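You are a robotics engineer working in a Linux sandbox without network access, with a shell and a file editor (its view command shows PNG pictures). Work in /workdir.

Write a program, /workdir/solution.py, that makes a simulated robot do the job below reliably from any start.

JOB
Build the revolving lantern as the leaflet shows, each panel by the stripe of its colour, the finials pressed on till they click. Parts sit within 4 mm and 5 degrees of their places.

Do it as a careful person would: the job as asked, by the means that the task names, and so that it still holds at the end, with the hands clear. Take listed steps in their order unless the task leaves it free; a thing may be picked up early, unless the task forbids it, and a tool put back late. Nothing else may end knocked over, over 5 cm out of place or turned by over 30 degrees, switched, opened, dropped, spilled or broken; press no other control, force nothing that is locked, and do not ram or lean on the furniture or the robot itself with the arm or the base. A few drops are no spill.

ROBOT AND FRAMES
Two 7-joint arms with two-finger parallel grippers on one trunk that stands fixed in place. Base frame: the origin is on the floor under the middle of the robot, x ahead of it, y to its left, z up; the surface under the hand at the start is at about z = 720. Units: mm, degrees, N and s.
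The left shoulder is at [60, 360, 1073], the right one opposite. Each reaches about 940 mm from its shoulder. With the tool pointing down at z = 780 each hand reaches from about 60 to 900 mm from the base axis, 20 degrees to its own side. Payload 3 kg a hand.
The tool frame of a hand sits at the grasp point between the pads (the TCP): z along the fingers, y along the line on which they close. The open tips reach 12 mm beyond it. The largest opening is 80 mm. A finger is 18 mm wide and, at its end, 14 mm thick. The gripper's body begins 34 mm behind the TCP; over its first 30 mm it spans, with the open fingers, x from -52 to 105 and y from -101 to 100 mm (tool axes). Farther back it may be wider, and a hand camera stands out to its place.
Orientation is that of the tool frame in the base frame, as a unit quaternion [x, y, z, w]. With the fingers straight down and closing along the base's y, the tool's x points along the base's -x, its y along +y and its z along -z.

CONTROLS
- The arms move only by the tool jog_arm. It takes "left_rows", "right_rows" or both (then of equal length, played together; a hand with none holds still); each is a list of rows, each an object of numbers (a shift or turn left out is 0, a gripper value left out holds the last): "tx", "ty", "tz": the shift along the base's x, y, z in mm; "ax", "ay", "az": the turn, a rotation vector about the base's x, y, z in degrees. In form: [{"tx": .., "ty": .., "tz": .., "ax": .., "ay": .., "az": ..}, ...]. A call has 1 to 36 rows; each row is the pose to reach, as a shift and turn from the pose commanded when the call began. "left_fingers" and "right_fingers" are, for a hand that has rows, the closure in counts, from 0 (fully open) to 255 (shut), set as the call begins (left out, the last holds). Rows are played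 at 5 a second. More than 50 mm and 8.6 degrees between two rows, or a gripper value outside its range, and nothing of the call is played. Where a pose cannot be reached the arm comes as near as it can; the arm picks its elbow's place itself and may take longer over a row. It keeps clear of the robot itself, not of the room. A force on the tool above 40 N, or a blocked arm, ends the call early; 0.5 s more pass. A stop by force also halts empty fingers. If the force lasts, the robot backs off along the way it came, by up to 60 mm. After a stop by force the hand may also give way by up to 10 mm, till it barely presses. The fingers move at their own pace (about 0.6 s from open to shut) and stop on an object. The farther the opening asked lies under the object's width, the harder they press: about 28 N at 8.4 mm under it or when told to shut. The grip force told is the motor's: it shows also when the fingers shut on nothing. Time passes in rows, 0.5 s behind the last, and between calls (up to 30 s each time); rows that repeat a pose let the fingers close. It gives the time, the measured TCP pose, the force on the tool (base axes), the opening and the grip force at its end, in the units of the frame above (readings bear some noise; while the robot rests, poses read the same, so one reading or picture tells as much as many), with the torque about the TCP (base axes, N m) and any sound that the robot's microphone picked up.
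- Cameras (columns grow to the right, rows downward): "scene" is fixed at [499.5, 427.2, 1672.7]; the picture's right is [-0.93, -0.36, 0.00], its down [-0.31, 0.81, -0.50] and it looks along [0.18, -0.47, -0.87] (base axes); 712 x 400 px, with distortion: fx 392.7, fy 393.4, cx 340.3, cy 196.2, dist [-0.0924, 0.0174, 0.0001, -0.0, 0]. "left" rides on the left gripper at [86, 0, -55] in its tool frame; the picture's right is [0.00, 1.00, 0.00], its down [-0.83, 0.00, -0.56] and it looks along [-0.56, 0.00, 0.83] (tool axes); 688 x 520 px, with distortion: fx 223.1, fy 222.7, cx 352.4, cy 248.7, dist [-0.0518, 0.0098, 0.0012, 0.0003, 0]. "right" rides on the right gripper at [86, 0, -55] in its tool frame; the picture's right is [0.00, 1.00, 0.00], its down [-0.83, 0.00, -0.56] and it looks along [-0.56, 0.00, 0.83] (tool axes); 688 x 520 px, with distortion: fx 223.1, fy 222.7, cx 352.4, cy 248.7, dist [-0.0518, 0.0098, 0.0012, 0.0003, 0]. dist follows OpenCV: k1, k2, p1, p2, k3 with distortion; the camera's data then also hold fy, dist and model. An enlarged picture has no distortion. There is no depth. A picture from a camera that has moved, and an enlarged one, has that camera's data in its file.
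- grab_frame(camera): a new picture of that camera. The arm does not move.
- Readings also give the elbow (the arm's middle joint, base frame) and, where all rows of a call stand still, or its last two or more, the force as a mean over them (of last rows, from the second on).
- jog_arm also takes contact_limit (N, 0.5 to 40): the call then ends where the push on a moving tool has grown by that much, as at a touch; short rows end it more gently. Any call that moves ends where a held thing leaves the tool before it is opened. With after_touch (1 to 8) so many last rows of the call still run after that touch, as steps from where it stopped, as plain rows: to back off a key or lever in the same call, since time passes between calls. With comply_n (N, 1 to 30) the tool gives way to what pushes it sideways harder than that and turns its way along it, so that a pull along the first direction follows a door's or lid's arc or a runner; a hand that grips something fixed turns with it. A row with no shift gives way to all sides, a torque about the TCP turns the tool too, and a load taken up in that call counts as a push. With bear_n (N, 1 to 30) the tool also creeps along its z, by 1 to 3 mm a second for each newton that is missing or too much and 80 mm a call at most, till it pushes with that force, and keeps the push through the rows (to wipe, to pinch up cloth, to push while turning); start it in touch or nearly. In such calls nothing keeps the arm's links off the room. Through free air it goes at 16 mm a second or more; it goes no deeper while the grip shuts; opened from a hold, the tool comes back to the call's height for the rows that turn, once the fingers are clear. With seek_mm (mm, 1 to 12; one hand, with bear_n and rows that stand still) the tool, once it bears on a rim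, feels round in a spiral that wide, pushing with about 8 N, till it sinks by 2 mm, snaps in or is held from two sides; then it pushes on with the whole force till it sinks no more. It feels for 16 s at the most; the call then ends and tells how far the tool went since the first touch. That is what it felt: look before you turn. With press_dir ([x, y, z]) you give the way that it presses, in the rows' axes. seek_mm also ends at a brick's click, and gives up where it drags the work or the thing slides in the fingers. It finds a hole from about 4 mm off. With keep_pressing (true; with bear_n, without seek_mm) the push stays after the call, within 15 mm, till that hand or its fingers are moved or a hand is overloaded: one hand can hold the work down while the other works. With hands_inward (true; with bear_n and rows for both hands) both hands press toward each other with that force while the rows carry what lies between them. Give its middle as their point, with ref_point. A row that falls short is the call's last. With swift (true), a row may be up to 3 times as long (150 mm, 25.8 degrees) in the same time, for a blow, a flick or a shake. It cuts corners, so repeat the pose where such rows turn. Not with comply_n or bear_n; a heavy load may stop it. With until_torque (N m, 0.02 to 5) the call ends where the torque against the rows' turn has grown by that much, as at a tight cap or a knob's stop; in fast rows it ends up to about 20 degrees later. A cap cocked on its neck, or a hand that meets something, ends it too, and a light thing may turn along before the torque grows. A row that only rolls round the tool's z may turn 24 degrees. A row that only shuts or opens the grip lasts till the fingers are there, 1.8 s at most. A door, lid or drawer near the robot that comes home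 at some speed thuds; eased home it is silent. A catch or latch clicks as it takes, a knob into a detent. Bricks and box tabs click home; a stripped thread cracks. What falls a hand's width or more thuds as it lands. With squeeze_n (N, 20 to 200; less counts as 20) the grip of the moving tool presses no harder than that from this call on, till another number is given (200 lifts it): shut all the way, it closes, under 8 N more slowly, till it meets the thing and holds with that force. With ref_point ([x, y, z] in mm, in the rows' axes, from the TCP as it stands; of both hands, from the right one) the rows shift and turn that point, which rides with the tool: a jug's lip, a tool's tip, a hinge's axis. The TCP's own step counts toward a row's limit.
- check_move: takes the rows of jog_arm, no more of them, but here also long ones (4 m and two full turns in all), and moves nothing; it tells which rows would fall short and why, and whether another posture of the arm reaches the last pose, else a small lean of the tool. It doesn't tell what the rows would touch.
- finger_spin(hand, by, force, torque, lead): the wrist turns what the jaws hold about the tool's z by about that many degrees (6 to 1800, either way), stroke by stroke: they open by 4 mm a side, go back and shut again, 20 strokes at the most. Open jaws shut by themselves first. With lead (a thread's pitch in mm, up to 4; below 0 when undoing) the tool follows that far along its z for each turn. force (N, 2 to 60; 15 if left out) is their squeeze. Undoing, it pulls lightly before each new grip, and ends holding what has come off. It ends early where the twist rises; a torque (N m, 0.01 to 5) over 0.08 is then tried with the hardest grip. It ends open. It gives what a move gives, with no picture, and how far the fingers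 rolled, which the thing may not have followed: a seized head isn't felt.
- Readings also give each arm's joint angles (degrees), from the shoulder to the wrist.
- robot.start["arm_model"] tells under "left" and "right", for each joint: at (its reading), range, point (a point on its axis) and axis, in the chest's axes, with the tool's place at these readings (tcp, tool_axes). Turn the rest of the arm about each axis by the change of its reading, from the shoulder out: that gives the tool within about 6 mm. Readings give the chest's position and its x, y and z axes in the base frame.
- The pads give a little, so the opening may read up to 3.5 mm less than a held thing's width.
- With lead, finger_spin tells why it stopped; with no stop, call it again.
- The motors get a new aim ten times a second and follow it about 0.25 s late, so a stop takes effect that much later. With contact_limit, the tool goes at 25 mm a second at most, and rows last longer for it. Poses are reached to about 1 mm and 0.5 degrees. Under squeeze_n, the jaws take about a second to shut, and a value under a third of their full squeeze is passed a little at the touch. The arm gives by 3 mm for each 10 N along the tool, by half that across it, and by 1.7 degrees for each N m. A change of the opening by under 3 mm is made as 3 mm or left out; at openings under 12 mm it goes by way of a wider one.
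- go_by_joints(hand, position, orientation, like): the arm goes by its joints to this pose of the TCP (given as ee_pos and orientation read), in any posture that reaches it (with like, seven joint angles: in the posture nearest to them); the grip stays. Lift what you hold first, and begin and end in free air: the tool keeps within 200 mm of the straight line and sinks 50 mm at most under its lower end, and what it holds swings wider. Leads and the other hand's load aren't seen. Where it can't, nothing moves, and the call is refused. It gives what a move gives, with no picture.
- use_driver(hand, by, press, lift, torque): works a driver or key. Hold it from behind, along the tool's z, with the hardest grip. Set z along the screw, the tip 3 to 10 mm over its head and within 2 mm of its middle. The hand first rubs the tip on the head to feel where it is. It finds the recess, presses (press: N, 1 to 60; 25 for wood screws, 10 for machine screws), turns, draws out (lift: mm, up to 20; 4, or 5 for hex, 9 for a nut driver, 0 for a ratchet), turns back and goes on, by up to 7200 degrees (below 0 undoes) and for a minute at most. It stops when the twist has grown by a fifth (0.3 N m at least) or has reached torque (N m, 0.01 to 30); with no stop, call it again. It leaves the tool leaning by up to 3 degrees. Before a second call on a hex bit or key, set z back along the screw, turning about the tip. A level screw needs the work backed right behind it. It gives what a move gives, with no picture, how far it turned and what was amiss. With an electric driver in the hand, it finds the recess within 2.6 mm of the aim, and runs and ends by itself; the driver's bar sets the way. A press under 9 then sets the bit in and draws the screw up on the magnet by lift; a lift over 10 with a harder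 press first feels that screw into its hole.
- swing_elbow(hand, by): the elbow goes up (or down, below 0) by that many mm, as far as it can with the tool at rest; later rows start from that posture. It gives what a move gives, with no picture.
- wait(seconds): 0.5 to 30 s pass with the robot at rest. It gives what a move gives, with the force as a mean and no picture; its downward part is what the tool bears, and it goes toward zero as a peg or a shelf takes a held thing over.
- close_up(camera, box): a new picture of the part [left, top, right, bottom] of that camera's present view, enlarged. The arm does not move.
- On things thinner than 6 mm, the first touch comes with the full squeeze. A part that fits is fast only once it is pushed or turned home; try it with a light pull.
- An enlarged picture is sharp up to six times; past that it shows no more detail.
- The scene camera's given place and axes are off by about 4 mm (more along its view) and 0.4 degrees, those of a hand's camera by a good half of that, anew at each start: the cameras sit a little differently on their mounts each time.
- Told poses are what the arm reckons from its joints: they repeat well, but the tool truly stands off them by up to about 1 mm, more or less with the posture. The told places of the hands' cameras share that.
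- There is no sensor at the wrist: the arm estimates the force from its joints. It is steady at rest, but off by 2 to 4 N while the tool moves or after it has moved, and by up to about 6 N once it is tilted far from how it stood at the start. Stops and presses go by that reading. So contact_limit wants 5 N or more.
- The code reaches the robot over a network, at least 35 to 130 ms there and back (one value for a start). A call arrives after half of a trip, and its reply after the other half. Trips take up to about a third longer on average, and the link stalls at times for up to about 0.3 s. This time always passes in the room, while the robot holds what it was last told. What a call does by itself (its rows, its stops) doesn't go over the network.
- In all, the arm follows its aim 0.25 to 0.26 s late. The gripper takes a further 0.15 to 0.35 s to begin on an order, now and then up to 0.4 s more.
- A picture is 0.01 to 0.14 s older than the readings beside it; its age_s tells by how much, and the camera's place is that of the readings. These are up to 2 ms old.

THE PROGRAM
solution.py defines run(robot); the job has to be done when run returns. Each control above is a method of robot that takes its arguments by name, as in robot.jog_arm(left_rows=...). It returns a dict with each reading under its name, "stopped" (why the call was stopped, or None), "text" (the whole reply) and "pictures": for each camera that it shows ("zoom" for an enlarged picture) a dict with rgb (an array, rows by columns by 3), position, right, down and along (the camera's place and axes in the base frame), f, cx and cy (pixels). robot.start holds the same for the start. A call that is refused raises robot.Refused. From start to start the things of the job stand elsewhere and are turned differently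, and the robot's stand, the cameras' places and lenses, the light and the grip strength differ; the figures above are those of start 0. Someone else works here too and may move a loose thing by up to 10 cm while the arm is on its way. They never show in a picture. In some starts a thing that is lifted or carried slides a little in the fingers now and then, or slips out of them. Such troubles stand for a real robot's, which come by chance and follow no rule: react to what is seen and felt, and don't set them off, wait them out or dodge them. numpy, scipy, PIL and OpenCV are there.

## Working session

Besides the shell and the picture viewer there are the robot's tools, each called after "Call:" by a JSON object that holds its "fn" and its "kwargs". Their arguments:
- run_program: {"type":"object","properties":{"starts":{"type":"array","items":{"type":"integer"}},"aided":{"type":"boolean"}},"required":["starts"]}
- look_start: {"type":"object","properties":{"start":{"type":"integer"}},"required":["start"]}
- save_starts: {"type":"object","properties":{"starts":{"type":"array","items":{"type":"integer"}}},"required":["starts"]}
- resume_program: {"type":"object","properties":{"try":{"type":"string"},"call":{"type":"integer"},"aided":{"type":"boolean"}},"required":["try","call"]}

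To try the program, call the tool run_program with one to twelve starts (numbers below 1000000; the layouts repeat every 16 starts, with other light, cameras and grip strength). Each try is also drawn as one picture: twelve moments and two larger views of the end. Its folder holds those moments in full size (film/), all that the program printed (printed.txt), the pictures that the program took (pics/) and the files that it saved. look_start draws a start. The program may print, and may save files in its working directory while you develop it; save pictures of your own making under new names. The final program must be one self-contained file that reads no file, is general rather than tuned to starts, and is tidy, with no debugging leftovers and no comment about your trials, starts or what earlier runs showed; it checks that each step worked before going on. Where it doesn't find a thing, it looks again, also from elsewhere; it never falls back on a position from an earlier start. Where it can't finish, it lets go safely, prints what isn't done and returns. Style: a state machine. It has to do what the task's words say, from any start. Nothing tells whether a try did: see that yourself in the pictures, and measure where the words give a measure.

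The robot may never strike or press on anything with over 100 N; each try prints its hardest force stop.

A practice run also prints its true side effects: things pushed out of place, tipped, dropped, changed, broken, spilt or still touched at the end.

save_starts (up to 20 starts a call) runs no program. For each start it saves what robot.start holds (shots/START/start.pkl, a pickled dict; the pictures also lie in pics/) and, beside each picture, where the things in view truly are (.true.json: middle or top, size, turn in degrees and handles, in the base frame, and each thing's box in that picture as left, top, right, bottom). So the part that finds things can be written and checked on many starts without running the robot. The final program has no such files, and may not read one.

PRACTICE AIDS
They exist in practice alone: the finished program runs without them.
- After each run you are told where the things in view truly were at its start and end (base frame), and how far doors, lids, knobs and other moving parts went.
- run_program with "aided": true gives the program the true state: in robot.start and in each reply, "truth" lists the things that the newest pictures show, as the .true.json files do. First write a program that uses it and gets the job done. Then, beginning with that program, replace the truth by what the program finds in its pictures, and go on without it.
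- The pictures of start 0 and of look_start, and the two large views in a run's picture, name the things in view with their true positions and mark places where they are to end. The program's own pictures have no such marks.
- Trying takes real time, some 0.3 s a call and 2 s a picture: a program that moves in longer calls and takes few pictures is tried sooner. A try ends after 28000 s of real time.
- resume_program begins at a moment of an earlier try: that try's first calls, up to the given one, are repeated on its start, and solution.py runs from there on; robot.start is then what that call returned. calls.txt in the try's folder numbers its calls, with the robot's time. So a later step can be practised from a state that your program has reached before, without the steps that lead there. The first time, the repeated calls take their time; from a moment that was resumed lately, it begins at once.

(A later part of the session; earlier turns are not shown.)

Call:
{"fn": "run_program", "kwargs": {"starts": [84,85,86,87,88,89,90,91,92,93,94,95]}}

```text
start 84: the program ran to its end; ended at 873 s after 544 calls; force stops 0; side effects: none; picture: runs/041_start84/film.png
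truly, at the start (base frame, mm): lantern post middle [615.0, 170.0, 811.0], turned -90.0 degrees; red lantern panel middle [782.0, -405.0, 791.0], turned -90.0 degrees; lantern post middle [615.0, 120.0, 811.0], turned -90.0 degrees; yellow lantern panel middle [717.0, -405.0, 791.0], turned -90.0 degrees; lantern post middle [615.0, 70.0, 811.0], turned -90.0 degrees; red lantern panel middle [717.0, -542.0, 791.0], turned -90.0 degrees; lantern post middle [615.0, 20.0, 811.0], turned -90.0 degrees; yellow lantern panel middle [782.0, -542.0, 791.0], turned -90.0 degrees; battery tea light middle [832.0, -421.0, 749.0], turned 36.0 degrees; battery tea light middle [696.0, -626.0, 737.0], turned 173.0 degrees; lantern spindle middle [615.0, 220.0, 791.0], turned -90.0 degrees; carp carousel middle [627.0, -342.0, 766.0], turned -83.0 degrees; lantern crown middle [760.0, 90.0, 744.0], turned -90.0 degrees; gilt finial middle [610.0, -90.0, 744.0], turned -90.0 degrees; gilt finial middle [610.0, -150.0, 744.0], turned -90.0 degrees; gilt finial middle [640.0, -192.0, 741.0], turned 117.0 degrees
truly, at the end (base frame, mm): lantern post middle [701.0, -122.0, 819.0], turned 179.0 degrees; red lantern panel middle [701.0, -180.0, 819.0], turned -90.0 degrees; lantern post middle [816.0, -239.0, 819.0], turned 179.0 degrees; yellow lantern panel middle [759.0, -238.0, 819.0], turned -1.0 degrees; lantern post middle [700.0, -238.0, 819.0], turned -91.0 degrees; red lantern panel middle [817.0, -181.0, 819.0], turned 89.0 degrees; lantern post middle [817.0, -123.0, 819.0], turned -179.0 degrees; yellow lantern panel middle [760.0, -123.0, 819.0], turned -1.0 degrees; battery tea light middle [757.0, -211.0, 771.0], turned 13.0 degrees; battery tea light middle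 [758.0, -150.0, 771.0], turned 92.0 degrees; lantern spindle middle [758.0, -180.0, 798.0], turned -58.0 degrees; carp carousel middle [758.0, -179.0, 838.0], turned -68.0 degrees; lantern crown middle [758.0, -182.0, 884.0], turned 179.0 degrees; gilt finial middle [816.0, -239.0, 901.0], turned -97.0 degrees; gilt finial middle [817.0, -124.0, 901.0], turned -95.0 degrees; gilt finial middle [701.0, -122.0, 901.0], turned 173.0 degrees
The lantern is built.

start 85: the program ran to its end; ended at 1089 s after 659 calls; force stops 0; side effects: none; picture: runs/041_start85/film.png
truly, at the start (base frame, mm): lantern post middle [665.0, 170.0, 811.0], turned -90.0 degrees; red lantern panel middle [832.0, -405.0, 791.0], turned -90.0 degrees; lantern post middle [665.0, 120.0, 811.0], turned -90.0 degrees; yellow lantern panel middle [767.0, -405.0, 791.0], turned -90.0 degrees; lantern post middle [665.0, 70.0, 811.0], turned -90.0 degrees; red lantern panel middle [767.0, -542.0, 791.0], turned -90.0 degrees; lantern post middle [665.0, 20.0, 811.0], turned -90.0 degrees; yellow lantern panel middle [832.0, -542.0, 791.0], turned -90.0 degrees; battery tea light middle [588.0, -459.0, 737.0], turned 42.0 degrees; battery tea light middle [899.0, -432.0, 749.0], turned 109.0 degrees; lantern spindle middle [665.0, 220.0, 791.0], turned -90.0 degrees; carp carousel middle [700.0, -565.0, 766.0], turned 77.0 degrees; lantern crown middle [810.0, 90.0, 744.0], turned -90.0 degrees; gilt finial middle [673.0, -137.0, 741.0], turned -117.0 degrees; gilt finial middle [686.0, -196.0, 741.0], turned -146.0 degrees; gilt finial middle [699.0, -226.0, 741.0], turned 102.0 degrees
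truly, at the end (base frame, mm): lantern post middle [750.0, -236.0, 819.0], turned -90.0 degrees; red lantern panel middle [750.0, -179.0, 819.0], turned -90.0 degrees; lantern post middle [749.0, -121.0, 819.0], turned -180.0 degrees; yellow lantern panel middle [806.0, -122.0, 819.0], turned -180.0 degrees; lantern post middle [865.0, -121.0, 819.0], turned -180.0 degrees; red lantern panel middle [865.0, -178.0, 819.0], turned -90.0 degrees; lantern post middle [865.0, -236.0, 819.0], turned -180.0 degrees; yellow lantern panel middle [807.0, -236.0, 819.0], turned 0.0 degrees; battery tea light middle [807.0, -209.0, 771.0], turned -11.0 degrees; lantern spindle middle [807.0, -179.0, 798.0], turned -62.0 degrees; carp carousel middle [807.0, -178.0, 838.0], turned 97.0 degrees; lantern crown middle [807.0, -179.0, 884.0], turned 180.0 degrees; gilt finial middle [750.0, -236.0, 901.0], turned 164.0 degrees; gilt finial middle [865.0, -121.0, 901.0], turned 118.0 degrees; gilt finial middle [749.0, -121.0, 901.0], turned 132.0 degrees; gilt finial middle [865.0, -236.0, 901.0], turned 149.0 degrees
Trouble: a carousel doesn't sit in its place.
Trouble: the fingers met something on the way to a yellow panel.
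The lantern is built.

start 86: the program ran to its end; ended at 837 s after 552 calls; force stops 0; side effects: none; picture: runs/041_start86/film.png
truly, at the start (base frame, mm): lantern post middle [665.0, 220.0, 811.0], turned -90.0 degrees; red lantern panel middle [832.0, -355.0, 791.0], turned -90.0 degrees; lantern post middle [665.0, 170.0, 811.0], turned -90.0 degrees; yellow lantern panel middle [767.0, -355.0, 791.0], turned -90.0 degrees; lantern post middle [665.0, 120.0, 811.0], turned -90.0 degrees; red lantern panel middle [767.0, -492.0, 791.0], turned -90.0 degrees; lantern post middle [665.0, 70.0, 811.0], turned -90.0 degrees; yellow lantern panel middle [832.0, -492.0, 791.0], turned -90.0 degrees; battery tea light middle [649.0, -518.0, 749.0], turned 78.0 degrees; battery tea light middle [596.0, -171.0, 743.0], turned 168.0 degrees; lantern spindle middle [665.0, 270.0, 791.0], turned -90.0 degrees; carp carousel middle [898.0, -436.0, 766.0], turned -44.0 degrees; lantern crown middle [810.0, 140.0, 744.0], turned -90.0 degrees; gilt finial middle [660.0, -40.0, 744.0], turned -90.0 degrees; gilt finial middle [705.0, -124.0, 741.0], turned 121.0 degrees; gilt finial middle [660.0, -160.0, 744.0], turned -90.0 degrees
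truly, at the end (base frame, mm): lantern post middle [752.0, -187.0, 819.0], turned -90.0 degrees; red lantern panel middle [751.0, -129.0, 819.0], turned -90.0 degrees; lantern post middle [751.0, -71.0, 819.0], turned 0.0 degrees; yellow lantern panel middle [808.0, -72.0, 819.0], turned -180.0 degrees; lantern post middle [868.0, -186.0, 819.0], turned -180.0 degrees; red lantern panel middle [867.0, -128.0, 819.0], turned -90.0 degrees; lantern post middle [867.0, -71.0, 819.0], turned -180.0 degrees; yellow lantern panel middle [809.0, -185.0, 819.0], turned 0.0 degrees; battery tea light middle [809.0, -159.0, 771.0], turned 119.0 degrees; lantern spindle middle [809.0, -129.0, 798.0], turned -93.0 degrees; carp carousel middle [809.0, -129.0, 838.0], turned -16.0 degrees; lantern crown middle [809.0, -129.0, 884.0], turned -90.0 degrees; gilt finial middle [868.0, -186.0, 901.0], turned -121.0 degrees; gilt finial middle [752.0, -186.0, 901.0], turned 161.0 degrees; gilt finial middle [867.0, -71.0, 901.0], turned -38.0 degrees; gilt finial middle [751.0, -71.0, 901.0], turned -155.0 degrees
The lantern is built.

start 87: the program ran to its end; ended at 828 s after 517 calls; force stops 0; side effects: none; picture: runs/041_start87/film.png
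truly, at the start (base frame, mm): lantern post middle [615.0, 270.0, 811.0], turned -90.0 degrees; red lantern panel middle [782.0, -305.0, 791.0], turned -90.0 degrees; lantern post middle [615.0, 220.0, 811.0], turned -90.0 degrees; yellow lantern panel middle [717.0, -305.0, 791.0], turned -90.0 degrees; lantern post middle [615.0, 170.0, 811.0], turned -90.0 degrees; red lantern panel middle [717.0, -442.0, 791.0], turned -90.0 degrees; lantern post middle [615.0, 120.0, 811.0], turned -90.0 degrees; yellow lantern panel middle [782.0, -442.0, 791.0], turned -90.0 degrees; battery tea light middle [571.0, 66.0, 749.0], turned -75.0 degrees; battery tea light middle [835.0, -358.0, 749.0], turned 132.0 degrees; lantern spindle middle [615.0, 320.0, 791.0], turned -90.0 degrees; carp carousel middle [566.0, -509.0, 761.0], turned -76.0 degrees; lantern crown middle [760.0, 190.0, 744.0], turned -90.0 degrees; gilt finial middle [639.0, 13.0, 741.0], turned 105.0 degrees; gilt finial middle [635.0, -54.0, 741.0], turned 59.0 degrees; gilt finial middle [610.0, -110.0, 744.0], turned -90.0 degrees
truly, at the end (base frame, mm): lantern post middle [702.0, -138.0, 819.0], turned -89.0 degrees; red lantern panel middle [702.0, -80.0, 819.0], turned -90.0 degrees; lantern post middle [818.0, -138.0, 819.0], turned 180.0 degrees; yellow lantern panel middle [761.0, -23.0, 819.0], turned 180.0 degrees; lantern post middle [702.0, -22.0, 819.0], turned 0.0 degrees; red lantern panel middle [818.0, -80.0, 819.0], turned -90.0 degrees; lantern post middle [818.0, -22.0, 819.0], turned 180.0 degrees; yellow lantern panel middle [761.0, -138.0, 819.0], turned 0.0 degrees; battery tea light middle [759.0, -49.0, 771.0], turned -96.0 degrees; battery tea light middle [759.0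, -111.0, 771.0], turned 129.0 degrees; lantern spindle middle [760.0, -80.0, 798.0], turned -72.0 degrees; carp carousel middle [759.0, -80.0, 838.0], turned -41.0 degrees; lantern crown middle [759.0, -80.0, 884.0], turned -90.0 degrees; gilt finial middle [702.0, -138.0, 901.0], turned 172.0 degrees; gilt finial middle [702.0, -22.0, 901.0], turned -108.0 degrees; gilt finial middle [818.0, -22.0, 901.0], turned -95.0 degrees
The lantern is built.

start 88: the program ran to its end; ended at 942 s after 581 calls; force stops 0; side effects: none; picture: runs/041_start88/film.png
truly, at the start (base frame, mm): lantern post middle [665.0, 320.0, 811.0], turned -90.0 degrees; red lantern panel middle [832.0, -255.0, 791.0], turned -90.0 degrees; lantern post middle [665.0, 270.0, 811.0], turned -90.0 degrees; yellow lantern panel middle [767.0, -255.0, 791.0], turned -90.0 degrees; lantern post middle [665.0, 220.0, 811.0], turned -90.0 degrees; red lantern panel middle [767.0, -392.0, 791.0], turned -90.0 degrees; lantern post middle [665.0, 170.0, 811.0], turned -90.0 degrees; yellow lantern panel middle [832.0, -392.0, 791.0], turned -90.0 degrees; battery tea light middle [893.0, -170.0, 749.0], turned 147.0 degrees; battery tea light middle [592.0, -330.0, 737.0], turned -40.0 degrees; lantern spindle middle [665.0, 370.0, 791.0], turned -90.0 degrees; carp carousel middle [692.0, -198.0, 766.0], turned 61.0 degrees; lantern crown middle [810.0, 240.0, 744.0], turned -90.0 degrees; gilt finial middle [687.0, 43.0, 741.0], turned 126.0 degrees; gilt finial middle [660.0, -18.0, 741.0], turned 165.0 degrees; gilt finial middle [660.0, -60.0, 744.0], turned -90.0 degrees
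truly, at the end (base frame, mm): lantern post middle [751.0, -89.0, 819.0], turned -90.0 degrees; red lantern panel middle [751.0, -30.0, 819.0], turned 90.0 degrees; lantern post middle [867.0, 27.0, 819.0], turned 0.0 degrees; yellow lantern panel middle [808.0, 26.0, 819.0], turned 180.0 degrees; lantern post middle [751.0, 27.0, 819.0], turned 0.0 degrees; red lantern panel middle [867.0, -31.0, 819.0], turned -90.0 degrees; lantern post middle [867.0, -89.0, 819.0], turned 180.0 degrees; yellow lantern panel middle [808.0, -88.0, 819.0], turned 0.0 degrees; battery tea light middle [808.0, -61.0, 771.0], turned 94.0 degrees; lantern spindle middle [809.0, -31.0, 798.0], turned -75.0 degrees; carp carousel middle [808.0, -30.0, 838.0], turned 77.0 degrees; lantern crown middle [809.0, -31.0, 884.0], turned -91.0 degrees; gilt finial middle [751.0, -89.0, 901.0], turned -6.0 degrees; gilt finial middle [867.0, 27.0, 901.0], turned -155.0 degrees; gilt finial middle [867.0, -89.0, 901.0], turned -124.0 degrees; gilt finial middle [751.0, 27.0, 901.0], turned -167.0 degrees
The lantern is built.

start 89: the program ran to its end; ended at 921 s after 604 calls; force stops 0; side effects: none; picture: runs/041_start89/film.png
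truly, at the start (base frame, mm): lantern post middle [665.0, 220.0, 811.0], turned -90.0 degrees; red lantern panel middle [832.0, -355.0, 791.0], turned -90.0 degrees; lantern post middle [665.0, 170.0, 811.0], turned -90.0 degrees; yellow lantern panel middle [767.0, -355.0, 791.0], turned -90.0 degrees; lantern post middle [665.0, 120.0, 811.0], turned -90.0 degrees; red lantern panel middle [767.0, -492.0, 791.0], turned -90.0 degrees; lantern post middle [665.0, 70.0, 811.0], turned -90.0 degrees; yellow lantern panel middle [832.0, -492.0, 791.0], turned -90.0 degrees; battery tea light middle [898.0, -261.0, 749.0], turned 175.0 degrees; battery tea light middle [588.0, -349.0, 737.0], turned 75.0 degrees; lantern spindle middle [665.0, 270.0, 791.0], turned -90.0 degrees; carp carousel middle [905.0, -477.0, 766.0], turned 30.0 degrees; lantern crown middle [810.0, 140.0, 744.0], turned -90.0 degrees; gilt finial middle [660.0, -40.0, 744.0], turned -90.0 degrees; gilt finial middle [660.0, -100.0, 744.0], turned -90.0 degrees; gilt finial middle [701.0, -129.0, 741.0], turned 115.0 degrees
truly, at the end (base frame, mm): lantern post middle [750.0, -187.0, 819.0], turned -90.0 degrees; red lantern panel middle [750.0, -130.0, 819.0], turned 90.0 degrees; lantern post middle [750.0, -72.0, 819.0], turned 0.0 degrees; yellow lantern panel middle [807.0, -73.0, 819.0], turned -180.0 degrees; lantern post middle [866.0, -187.0, 819.0], turned -180.0 degrees; red lantern panel middle [865.0, -129.0, 819.0], turned -90.0 degrees; lantern post middle [866.0, -72.0, 819.0], turned -180.0 degrees; yellow lantern panel middle [807.0, -186.0, 819.0], turned -180.0 degrees; battery tea light middle [808.0, -160.0, 771.0], turned -166.0 degrees; battery tea light middle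 [808.0, -99.0, 771.0], turned 97.0 degrees; lantern spindle middle [809.0, -130.0, 798.0], turned -96.0 degrees; carp carousel middle [808.0, -130.0, 838.0], turned 70.0 degrees; lantern crown middle [808.0, -130.0, 884.0], turned -90.0 degrees; gilt finial middle [750.0, -72.0, 901.0], turned -71.0 degrees; gilt finial middle [866.0, -187.0, 901.0], turned -113.0 degrees; gilt finial middle [750.0, -187.0, 901.0], turned -168.0 degrees
Trouble: the fingers met something on the way to a red panel.
The lantern is built.

start 90: the program ran to its end; ended at 950 s after 584 calls; force stops 0; side effects: none; picture: runs/041_start90/film.png
truly, at the start (base frame, mm): lantern post middle [615.0, 170.0, 811.0], turned -90.0 degrees; red lantern panel middle [782.0, -405.0, 791.0], turned -90.0 degrees; lantern post middle [615.0, 120.0, 811.0], turned -90.0 degrees; yellow lantern panel middle [717.0, -405.0, 791.0], turned -90.0 degrees; lantern post middle [615.0, 70.0, 811.0], turned -90.0 degrees; red lantern panel middle [717.0, -542.0, 791.0], turned -90.0 degrees; lantern post middle [615.0, 20.0, 811.0], turned -90.0 degrees; yellow lantern panel middle [782.0, -542.0, 791.0], turned -90.0 degrees; battery tea light middle [547.0, -294.0, 743.0], turned 32.0 degrees; battery tea light middle [547.0, -460.0, 743.0], turned 32.0 degrees; lantern spindle middle [615.0, 220.0, 791.0], turned -90.0 degrees; carp carousel middle [585.0, -540.0, 766.0], turned -141.0 degrees; lantern crown middle [760.0, 90.0, 744.0], turned -90.0 degrees; gilt finial middle [626.0, -98.0, 741.0], turned 173.0 degrees; gilt finial middle [612.0, -168.0, 741.0], turned -135.0 degrees; gilt finial middle [618.0, -214.0, 741.0], turned 146.0 degrees
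truly, at the end (base frame, mm): lantern post middle [702.0, -122.0, 819.0], turned -178.0 degrees; red lantern panel middle [703.0, -180.0, 819.0], turned 90.0 degrees; lantern post middle [818.0, -238.0, 819.0], turned -180.0 degrees; yellow lantern panel middle [761.0, -122.0, 819.0], turned 0.0 degrees; lantern post middle [702.0, -238.0, 819.0], turned -90.0 degrees; red lantern panel middle [818.0, -180.0, 819.0], turned 90.0 degrees; lantern post middle [818.0, -122.0, 819.0], turned -179.0 degrees; yellow lantern panel middle [761.0, -239.0, 819.0], turned 0.0 degrees; battery tea light middle [759.0, -211.0, 771.0], turned 26.0 degrees; lantern spindle middle [760.0, -180.0, 798.0], turned -59.0 degrees; carp carousel middle [760.0, -179.0, 838.0], turned -108.0 degrees; lantern crown middle [760.0, -180.0, 884.0], turned -91.0 degrees; gilt finial middle [818.0, -239.0, 901.0], turned 171.0 degrees; gilt finial middle [818.0, -122.0, 901.0], turned -171.0 degrees; gilt finial middle [702.0, -122.0, 901.0], turned 121.0 degrees; gilt finial middle [702.0, -238.0, 901.0], turned 179.0 degrees
Trouble: a crown has slipped out of the fingers.
Trouble: a crown has slipped out of the fingers.
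The lantern is built.

start 91: the program ran to its end; ended at 951 s after 585 calls; force stops 0; side effects: none; picture: runs/041_start91/film.png
truly, at the start (base frame, mm): lantern post middle [615.0, 270.0, 811.0], turned -90.0 degrees; red lantern panel middle [782.0, -305.0, 791.0], turned -90.0 degrees; lantern post middle [615.0, 220.0, 811.0], turned -90.0 degrees; yellow lantern panel middle [717.0, -305.0, 791.0], turned -90.0 degrees; lantern post middle [615.0, 170.0, 811.0], turned -90.0 degrees; red lantern panel middle [717.0, -442.0, 791.0], turned -90.0 degrees; lantern post middle [615.0, 120.0, 811.0], turned -90.0 degrees; yellow lantern panel middle [782.0, -442.0, 791.0], turned -90.0 degrees; battery tea light middle [546.0, -45.0, 743.0], turned 79.0 degrees; battery tea light middle [697.0, -202.0, 749.0], turned -70.0 degrees; lantern spindle middle [615.0, 320.0, 791.0], turned -90.0 degrees; carp carousel middle [656.0, -532.0, 760.0], turned 51.0 degrees; lantern crown middle [760.0, 190.0, 744.0], turned -90.0 degrees; gilt finial middle [649.0, -3.0, 741.0], turned 162.0 degrees; gilt finial middle [610.0, -50.0, 744.0], turned -90.0 degrees; gilt finial middle [642.0, -64.0, 741.0], turned 87.0 degrees
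truly, at the end (base frame, mm): lantern post middle [702.0, -137.0, 819.0], turned -91.0 degrees; red lantern panel middle [702.0, -79.0, 819.0], turned -90.0 degrees; lantern post middle [702.0, -21.0, 819.0], turned 0.0 degrees; yellow lantern panel middle [760.0, -21.0, 819.0], turned -180.0 degrees; lantern post middle [818.0, -21.0, 819.0], turned -178.0 degrees; red lantern panel middle [818.0, -78.0, 819.0], turned -90.0 degrees; lantern post middle [818.0, -137.0, 819.0], turned 180.0 degrees; yellow lantern panel middle [760.0, -136.0, 819.0], turned 0.0 degrees; battery tea light middle [759.0, -110.0, 771.0], turned -62.0 degrees; battery tea light middle [759.0, -47.0, 771.0], turned 16.0 degrees; lantern spindle middle [760.0, -79.0, 798.0], turned -78.0 degrees; carp carousel middle [759.0, -79.0, 838.0], turned 80.0 degrees; lantern crown middle [759.0, -79.0, 884.0], turned -90.0 degrees; gilt finial middle [702.0, -21.0, 901.0], turned 157.0 degrees; gilt finial middle [818.0, -137.0, 901.0], turned -98.0 degrees; gilt finial middle [702.0, -137.0, 901.0], turned 126.0 degrees
Trouble: a finial has slipped out of the fingers.
The lantern is built.

start 92: the program ran to its end; ended at 930 s after 552 calls; force stops 0; side effects: none; picture: runs/041_start92/film.png
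truly, at the start (base frame, mm): lantern post middle [615.0, 170.0, 811.0], turned -90.0 degrees; red lantern panel middle [782.0, -405.0, 791.0], turned -90.0 degrees; lantern post middle [615.0, 120.0, 811.0], turned -90.0 degrees; yellow lantern panel middle [717.0, -405.0, 791.0], turned -90.0 degrees; lantern post middle [615.0, 70.0, 811.0], turned -90.0 degrees; red lantern panel middle [717.0, -542.0, 791.0], turned -90.0 degrees; lantern post middle [615.0, 20.0, 811.0], turned -90.0 degrees; yellow lantern panel middle [782.0, -542.0, 791.0], turned -90.0 degrees; battery tea light middle [562.0, -120.0, 749.0], turned 178.0 degrees; battery tea light middle [548.0, -239.0, 744.0], turned -28.0 degrees; lantern spindle middle [615.0, 220.0, 791.0], turned -90.0 degrees; carp carousel middle [838.0, -402.0, 766.0], turned -161.0 degrees; lantern crown middle [760.0, 90.0, 744.0], turned -90.0 degrees; gilt finial middle [637.0, -118.0, 741.0], turned -148.0 degrees; gilt finial middle [610.0, -150.0, 744.0], turned -90.0 degrees; gilt finial middle [649.0, -222.0, 741.0], turned 175.0 degrees
truly, at the end (base frame, mm): lantern post middle [702.0, -122.0, 819.0], turned -90.0 degrees; red lantern panel middle [703.0, -180.0, 819.0], turned 90.0 degrees; lantern post middle [818.0, -238.0, 819.0], turned 180.0 degrees; yellow lantern panel middle [761.0, -122.0, 819.0], turned 0.0 degrees; lantern post middle [818.0, -122.0, 819.0], turned 180.0 degrees; red lantern panel middle [819.0, -180.0, 819.0], turned 90.0 degrees; lantern post middle [702.0, -238.0, 819.0], turned -90.0 degrees; yellow lantern panel middle [760.0, -237.0, 819.0], turned 0.0 degrees; battery tea light middle [759.0, -148.0, 771.0], turned 175.0 degrees; battery tea light middle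 [759.0, -211.0, 771.0], turned -173.0 degrees; lantern spindle middle [760.0, -180.0, 798.0], turned -61.0 degrees; carp carousel middle [760.0, -179.0, 838.0], turned -143.0 degrees; lantern crown middle [760.0, -179.0, 884.0], turned 180.0 degrees; gilt finial middle [818.0, -238.0, 901.0], turned -101.0 degrees; gilt finial middle [818.0, -122.0, 901.0], turned -96.0 degrees; gilt finial middle [702.0, -238.0, 901.0], turned 64.0 degrees
The lantern is built.

start 93: the program ran to its end; ended at 881 s after 556 calls; force stops 0; side effects: none; picture: runs/041_start93/film.png
truly, at the start (base frame, mm): lantern post middle [665.0, 270.0, 811.0], turned -90.0 degrees; red lantern panel middle [832.0, -305.0, 791.0], turned -90.0 degrees; lantern post middle [665.0, 220.0, 811.0], turned -90.0 degrees; yellow lantern panel middle [767.0, -305.0, 791.0], turned -90.0 degrees; lantern post middle [665.0, 170.0, 811.0], turned -90.0 degrees; red lantern panel middle [767.0, -442.0, 791.0], turned -90.0 degrees; lantern post middle [665.0, 120.0, 811.0], turned -90.0 degrees; yellow lantern panel middle [832.0, -442.0, 791.0], turned -90.0 degrees; battery tea light middle [617.0, -514.0, 743.0], turned -23.0 degrees; battery tea light middle [591.0, -291.0, 742.0], turned -6.0 degrees; lantern spindle middle [665.0, 320.0, 791.0], turned -90.0 degrees; carp carousel middle [708.0, -426.0, 766.0], turned 14.0 degrees; lantern crown middle [810.0, 190.0, 744.0], turned -90.0 degrees; gilt finial middle [661.0, -11.0, 741.0], turned -101.0 degrees; gilt finial middle [684.0, -47.0, 741.0], turned -163.0 degrees; gilt finial middle [660.0, -110.0, 744.0], turned -90.0 degrees
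truly, at the end (base frame, mm): lantern post middle [751.0, -136.0, 819.0], turned -90.0 degrees; red lantern panel middle [750.0, -78.0, 819.0], turned -90.0 degrees; lantern post middle [750.0, -21.0, 819.0], turned 0.0 degrees; yellow lantern panel middle [807.0, -22.0, 819.0], turned -180.0 degrees; lantern post middle [867.0, -136.0, 819.0], turned -180.0 degrees; red lantern panel middle [866.0, -78.0, 819.0], turned -90.0 degrees; lantern post middle [866.0, -21.0, 819.0], turned -180.0 degrees; yellow lantern panel middle [808.0, -136.0, 819.0], turned 0.0 degrees; battery tea light middle [808.0, -109.0, 771.0], turned 6.0 degrees; lantern spindle middle [809.0, -79.0, 798.0], turned -80.0 degrees; carp carousel middle [808.0, -78.0, 838.0], turned 34.0 degrees; lantern crown middle [809.0, -79.0, 884.0], turned -90.0 degrees; gilt finial middle [750.0, -21.0, 901.0], turned -171.0 degrees; gilt finial middle [867.0, -136.0, 901.0], turned 173.0 degrees; gilt finial middle [866.0, -21.0, 901.0], turned -110.0 degrees; gilt finial middle [751.0, -136.0, 901.0], turned 154.0 degrees
The lantern is built.

start 94: the program ran to its end; ended at 964 s after 585 calls; force stops 0; side effects: none; picture: runs/041_start94/film.png
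truly, at the start (base frame, mm): lantern post middle [665.0, 170.0, 811.0], turned -90.0 degrees; red lantern panel middle [832.0, -405.0, 791.0], turned -90.0 degrees; lantern post middle [665.0, 120.0, 811.0], turned -90.0 degrees; yellow lantern panel middle [767.0, -405.0, 791.0], turned -90.0 degrees; lantern post middle [665.0, 70.0, 811.0], turned -90.0 degrees; red lantern panel middle [767.0, -542.0, 791.0], turned -90.0 degrees; lantern post middle [665.0, 20.0, 811.0], turned -90.0 degrees; yellow lantern panel middle [832.0, -542.0, 791.0], turned -90.0 degrees; battery tea light middle [718.0, -402.0, 749.0], turned 44.0 degrees; battery tea light middle [693.0, -625.0, 737.0], turned -16.0 degrees; lantern spindle middle [665.0, 220.0, 791.0], turned -90.0 degrees; carp carousel middle [590.0, -440.0, 761.0], turned -172.0 degrees; lantern crown middle [810.0, 90.0, 744.0], turned -90.0 degrees; gilt finial middle [661.0, -85.0, 741.0], turned -128.0 degrees; gilt finial middle [707.0, -135.0, 741.0], turned -65.0 degrees; gilt finial middle [694.0, -259.0, 741.0], turned -104.0 degrees
truly, at the end (base frame, mm): lantern post middle [751.0, -240.0, 819.0], turned -90.0 degrees; red lantern panel middle [752.0, -182.0, 819.0], turned 90.0 degrees; lantern post middle [751.0, -124.0, 819.0], turned 180.0 degrees; yellow lantern panel middle [809.0, -125.0, 819.0], turned 0.0 degrees; lantern post middle [867.0, -124.0, 819.0], turned 180.0 degrees; red lantern panel middle [866.0, -182.0, 819.0], turned -90.0 degrees; lantern post middle [867.0, -240.0, 819.0], turned 180.0 degrees; yellow lantern panel middle [808.0, -239.0, 819.0], turned 0.0 degrees; lantern spindle middle [809.0, -182.0, 798.0], turned -61.0 degrees; carp carousel middle [809.0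, -182.0, 838.0], turned -153.0 degrees; lantern crown middle [809.0, -182.0, 884.0], turned -90.0 degrees; gilt finial middle [751.0, -240.0, 901.0], turned -177.0 degrees; gilt finial middle [751.0, -124.0, 901.0], turned 79.0 degrees; gilt finial middle [867.0, -240.0, 901.0], turned 166.0 degrees; gilt finial middle [867.0, -124.0, 901.0], turned -71.0 degrees
The lantern is built.

start 95: the program ran to its end; ended at 947 s after 579 calls; force stops 0; side effects: none; picture: runs/041_start95/film.png
truly, at the start (base frame, mm): lantern post middle [665.0, 270.0, 811.0], turned -90.0 degrees; red lantern panel middle [832.0, -305.0, 791.0], turned -90.0 degrees; lantern post middle [665.0, 220.0, 811.0], turned -90.0 degrees; yellow lantern panel middle [767.0, -305.0, 791.0], turned -90.0 degrees; lantern post middle [665.0, 170.0, 811.0], turned -90.0 degrees; red lantern panel middle [767.0, -442.0, 791.0], turned -90.0 degrees; lantern post middle [665.0, 120.0, 811.0], turned -90.0 degrees; yellow lantern panel middle [832.0, -442.0, 791.0], turned -90.0 degrees; battery tea light middle [638.0, -217.0, 749.0], turned -88.0 degrees; battery tea light middle [850.0, -533.0, 737.0], turned -2.0 degrees; lantern spindle middle [665.0, 320.0, 791.0], turned -90.0 degrees; carp carousel middle [701.0, -536.0, 754.0], turned 130.0 degrees; lantern crown middle [810.0, 190.0, 744.0], turned -90.0 degrees; gilt finial middle [699.0, 17.0, 741.0], turned -137.0 degrees; gilt finial middle [658.0, -2.0, 741.0], turned 172.0 degrees; gilt finial middle [660.0, -110.0, 744.0], turned -90.0 degrees
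truly, at the end (base frame, mm): lantern post middle [752.0, -137.0, 819.0], turned -90.0 degrees; red lantern panel middle [752.0, -79.0, 819.0], turned -90.0 degrees; lantern post middle [752.0, -21.0, 819.0], turned 0.0 degrees; yellow lantern panel middle [809.0, -22.0, 819.0], turned -180.0 degrees; lantern post middle [868.0, -21.0, 819.0], turned -180.0 degrees; red lantern panel middle [867.0, -79.0, 819.0], turned -90.0 degrees; lantern post middle [868.0, -136.0, 819.0], turned -180.0 degrees; yellow lantern panel middle [809.0, -136.0, 819.0], turned 0.0 degrees; battery tea light middle [809.0, -49.0, 771.0], turned -81.0 degrees; battery tea light middle [809.0, -109.0, 771.0], turned -90.0 degrees; lantern spindle middle [810.0, -79.0, 798.0], turned -76.0 degrees; carp carousel middle [810.0, -79.0, 838.0], turned 163.0 degrees; lantern crown middle [809.0, -79.0, 884.0], turned -90.0 degrees; gilt finial middle [752.0, -21.0, 901.0], turned -64.0 degrees; gilt finial middle [868.0, -136.0, 901.0], turned 160.0 degrees; gilt finial middle [752.0, -137.0, 901.0], turned -113.0 degrees
The lantern is built.
```

```bash
cd /workdir; python dev/sum.py 041 2>&1 | cut -c1-220 | head -70; ls runs/041_start85; for s in 85 89; do echo == $s; grep -n -B6 -A8 "PRINT Trouble" runs/041_start$s/log.txt | grep -v around | cut -c1-200; done
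```

```text
== 041_start84 end t=872 real=1649 cpu=93
  #55 task tea light [ -63.2 -446.9 4.4] tilt 0 right c4.7 to [ 0.2 30.8 22.3] tilt 1
     #80 unblock
   #80 task red panel [ 22.6 -225.5 58.7] tilt 2 right c3.9 to [ -13.2 -175.8 -0.3] tilt 12
     #101 found red panel [ -32.1 -173.3 56.5] tilt 17 q 0.83
     #114 found yellow panel [ -47.4 -225.7 59.1] tilt 5 q 0.83
  #114 task tea light [ 72.4 -241.9 16.1] tilt 0 right c2.2 to [ -0.7 -30.2 22.4] tilt 0
     #125 gauge q 0.36 fq 0.72 own [-1. 0.3 -1.8 0.5 3.3 -0.1] whole [ 0.1 0.1 -0.2 0.2] slid 0.00
     #129 gauge q 0.42 fq 0.68 own [ 0.5 -0.3 0.7 -0.2 -2.4 0.1] whole [-0.1 -0.1 0.1 -0. ] slid 0.00
  #518 task finial [-182.8 -22. 13. ] tilt 0 right c0.4 to [-62.5 -56.2 156.5] tilt 0
     #542 push way [1.2 0.2 0. ] yaw -0.74
     #544 PRINT The lantern is built.
   tasks 21 snaps 4 max off 1.4 turned 2.9 min q 0.36
== 041_start85 end t=1089 real=2024 cpu=116
   #43 task finial [-136.2 43.4 9.1] tilt 88 right c20.2 to [-183.4 -159.6 3.5] tilt 19
   #54 task finial [-110.5 -45.7 9. ] tilt 88 right c21.3 to [-182.3 60.4 3.6] tilt 19
   #90 task base [ 0. -0.1 14. ] tilt 1 right c0.9 to [-44. 0. 0.] tilt 1
     #96 push off [-57.1 0.6 4.4] way [-44.9 0.8 0. ]
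  #102 task tea light [-222.6 -278.6 4.3] tilt 0 right c1.5 to [-39.4 31.6 21.8] tilt 0
     #127 unblock
   #127 task red panel [ 21.9 -226.1 58.8] tilt 2 right c5.2 to [ -13.1 -313.1 0.9] tilt 12
     #148 found red panel [ -49. -363.4 58.7] tilt 5 q 0.69
     #158 found red panel [ -32.2 -314.2 55.8] tilt 19 q 0.84
   #158 task tea light [ 88.5 -253.6 15.6] tilt 0 right c17.3 to [-41.1 -30.6 22. ] tilt 0
  #212 task carousel [-110.7 -385.3 34.7] tilt 1 right c0.9 to [-39.7 0.5 71.9] tilt 0
     #239 gauge q 0.73 fq 0.79 own [ 0.1 1. 0.1 -1.2 -5.5 -0. ] whole [-0.2 0.2 -0.2 0. ] slid -0.02
     #239 inspect off 0.98 turned 5.60 at [ 3.4 0.3 72.3]
     #242 gauge q 0.74 fq 0.77 own [-0. 0.8 0.2 -0.8 -5.7 -0.1] whole [0.7 0.3 0.7 0.1] slid 0.02
     #242 inspect off 0.82 turned 5.74 at [ 3.4 0.4 72.4]
     #242 PRINT Trouble: a carousel doesn't sit in its place.
  #438 task yellow panel [ -43.2 -226. 59.2] tilt 2 right c1.6 to [-41.3 59.1 27.7] tilt 0
     #443 confirm quality 0.32 moved [-1. 0.1 -0.6]
     #444 PRINT Trouble: the fingers met something on the way to a yellow panel.
     #455 found yellow panel [ -48.6 -226.3 58.2] tilt 5 q 0.82
  #617 task finial [-185.3 -159.1 13.7] tilt 0 right c0.4 to [-99.6 -56.8 154.8] tilt 0
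     #641 push way [38.9 -1. 0. ] yaw -0.11
     #650 push way [ 1.6 -1.2 0. ] yaw 0.22
     #658 push way [ 1.1 -1.1 0. ] yaw 0.14
     #659 PRINT The lantern is built.
   tasks 27 snaps 4 max off 1.4 turned 5.7 min q 0.51
== 041_start86 end t=837 real=1610 cpu=71
   #64 task finial [-105.2 6.2 8.8] tilt 87 right c25.0 to [-183.3 -229.7 3.5] tilt 19
   #75 task base [ 0.1 -0.2 14. ] tilt 1 right c1.1 to [-44. 0. 0.] tilt 1
     #80 push off [-55.3 1.3 1.7] way [-43.7 1.3 -0. ]
  #510 task finial [-185.8 -227. 13.6] tilt 0 right c0.4 to [-98.5 -58.9 155. ] tilt 0
     #534 push way [40.7 -0.2 0. ] yaw -0.03
     #543 push way [ 4. -1. 0.] yaw 0.15
     #551 push way [ 0.3 -1.1 0. ] yaw 0.41
     #552 PRINT The lantern is built.
   tasks 23 snaps 4 max off 3.0 turned 3.4 min q 0.51
== 041_start87 end t=828 real=1598 cpu=86
   #28 task finial [-121.2 93.2 8.3] tilt 85 left c15.3 to [-182.4 60.4 2.2] tilt 8
  #63 task tea light [-189.1 146. 15.9] tilt 1 right c1.7 to [ 0.2 30.9 22.1] tilt 0
     #74 gauge q 0.44 fq 0.77 own [ 0.5 -0.9 -0.8 0.2 1.6 -0.1] whole [ 0.3 -0.9 -0.1 0.1] slid 0.00
     #78 gauge q 0.41 fq 0.75 own [-0.1 -0.2 0.9 -0.9 -1.8 0.1] whole [-0.2 0.1 -0.2 -0.1] slid 0.00
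  #89 task tea light [ 75.2 -278.1 16.3] tilt 0 right c9.1 to [ -0. -31.7 22.1] tilt 0
     #100 gauge q 0.34 fq 0.72 own [-1.1 -0.2 -0.8 -0.9 1.2 -0.1] whole [-0.2 0. 0.1 -0. ] slid 0.00
  #116 task spindle [-144.9 400. 59.8] tilt 0 left c1.7 to [-0.2 -0.7 7. ] tilt 0
     #139 lower left [-0.1 0.2 3.5]
  #307 task yellow panel [ -42.9 -224.8 59.6] tilt 0 right c2.1 to [ 0.2 58.5 27.8] tilt 0
     #310 confirm quality 0.41 moved [-0.6 -0.7 -1.6]
  #390 task crown [ 0.4 270.3 11.8] tilt 0 left c2.3 to [ 0.7 -0.8 147.4] tilt 0
     #402 gauge q 0.66 fq 0.80 own [ 0.9 1.9 5.6 0.7 0.1 -0.1] whole [-0.6 -0.3 0. -0. ] slid 0.00
  #490 task finial [-181.5 59.1 13.7] tilt 0 right c0.4 to [-56.9 -58.3 155.8] tilt 0
     #515 push way [-0.1 0.3 0. ] yaw 0.14
     #517 PRINT The lantern is built.
   tasks 20 snaps 4 max off 1.0 turned 2.9 min q 0.34
== 041_start88 end t=942 real=1768 cpu=100
   #40 task finial [-140.8 -77.2 7.6] tilt 84 right c17.8 to [-182.6 -160.1 3.6] tilt 19
   #63 task finial [-122.9 73.6 7.6] tilt 88 right c14.2 to [-182.9 -400.1 2.1] tilt 8
calls.txt
film
film.png
log.txt
ov
pics
printed.txt
replies.pkl
solution.py
== 85
98-#233 enter depth 4.23
99-#235 lower left [0.1 0.8 0.4]
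100-#239 gauge q 0.73 fq 0.79 own [ 0.1  1.   0.1 -1.2 -5.5 -0. ] whole [-0.2  0.2 -0.2  0. ] slid -0.02
101-#239 inspect off 0.98 turned 5.60 at [ 3.4  0.3 72.3]
102-#242 gauge q 0.74 fq 0.77 own [-0.   0.8  0.2 -0.8 -5.7 -0.1] whole [0.7 0.3 0.7 0.1] slid 0.02
103-#242 inspect off 0.82 turned 5.74 at [ 3.4  0.4 72.4]
104:#242 PRINT Trouble: a carousel doesn't sit in its place.
105-#242 recover
106-#247 task carousel [-39.5   1.3 106.3] tilt 6 right c0.6 to [-39.9   0.4  71.9] tilt 0 z [ 1.  -0.1 -9.9] [  0.   0. -10.] t=454 real=758 cpu=72
107-#249 confirm quality 0.74 moved [-0.6  0.2 -1.6]
108-#251 grip width 11.30
109-#257 gauge q 0.73 fq 0.76 own [-0.7 -0.   0.2 -1.5  0.4 -0.2] whole [-0.6  0.1 -0.3  0.1] slid 0.00
110-#261 gauge q 0.68 fq 0.76 own [-0.3 -0.6  0.3 -0.2  0.5  0.1] whole [ 0.2 -0.1  0.2 -0.1] slid 0.00
111-#264 lined off [-0.2  0.   1.1] turn [ 0.1 -0.1 -0. ]
112-#267 gauge q 0.68 fq 0.76 own [ 0.5 -0.4  0.  -0.1 -0.4  0.1] whole [-0.1 -0.1 -0.2 -0. ] slid 0.00
--
181-#438 gauge q 0.71 fq 0.80 own [ 0.1 -0.   0.  -0.1  0.1  0. ] whole [ 0.1 -0.8  0.2 -0.1] slid -0.00
182-#438 inspect off 0.08 turned 0.17 at [57.9 -0.2 28. ]
183-#438 task yellow panel [ -43.2 -226.    59.2] tilt 2 right c1.6 to [-41.3  59.1  27.7] tilt 0 z [ -0.3   0.  -10. ] [ -0.   0. -10.] t=742 real=1431 cpu=91
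184-#440 elbow by 62.42 left 3.99
185-#443 confirm quality 0.32 moved [-1.   0.1 -0.6]
186-   #444 jog_arm stopped=stopped in row 5 (right hand): the force on the tool changed by as muc heard=None
187:#444 PRINT Trouble: the fingers met something on the way to a yellow panel.
188-#444 recover
189-#455 find yellow panel [ -48.6 -226.3   58.2] tilt 5 quality 0.82
190-#455 found yellow panel [ -48.6 -226.3   58.2] tilt 5 q 0.82
195-#463 task yellow panel [ -48.6 -226.3   58.2] tilt 5 right c1.7 to [-41.3  59.1  27.7] tilt 0 z [  0.8   0.  -10. ] [ -0.   0. -10.] t=781 real=1482 cpu=95
== 89
173-#409 lower left [ 0.3 -0.1  0.2]
174-#413 gauge q 0.81 fq 0.74 own [-0.5 -0.2  0.3  0.2 -0.  -0.1] whole [ 0.2  0.3  0.1 -0.1] slid -0.02
175-#413 inspect off 0.63 turned 0.25 at [-0.5 58.  28.3]
176-#413 task red panel [  22.  -225.5   59.2] tilt 2 right c3.5 to [-100.2    0.4   28.3] tilt 0 z [ -0.4   0.  -10. ] [ -0.  -0. -10.] t=633 real=1287 cpu=67
177-#416 confirm quality 0.26 moved [-3.   0.3 -0.1]
178-   #417 jog_arm stopped=stopped in row 6 (right hand): the force on the tool changed by as muc heard=None
179:#417 PRINT Trouble: the fingers met something on the way to a red panel.
180-#417 recover
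181-#427 find red panel [  16.  -225.3   58.6] tilt 4 quality 0.88
182-#427 found red panel [  16.  -225.3   58.6] tilt 4 q 0.88
185-#435 task red panel [  16.  -225.3   58.6] tilt 4 right c2.3 to [-100.2    0.4   28.3] tilt 0 z [  0.7  -0.  -10. ] [ -0.  -0. -10.] t=660 real=1349 cpu=71
186-#438 confirm quality 0.44 moved [-0.2  0.3  0.1]
187-#440 grip width 2.20
```

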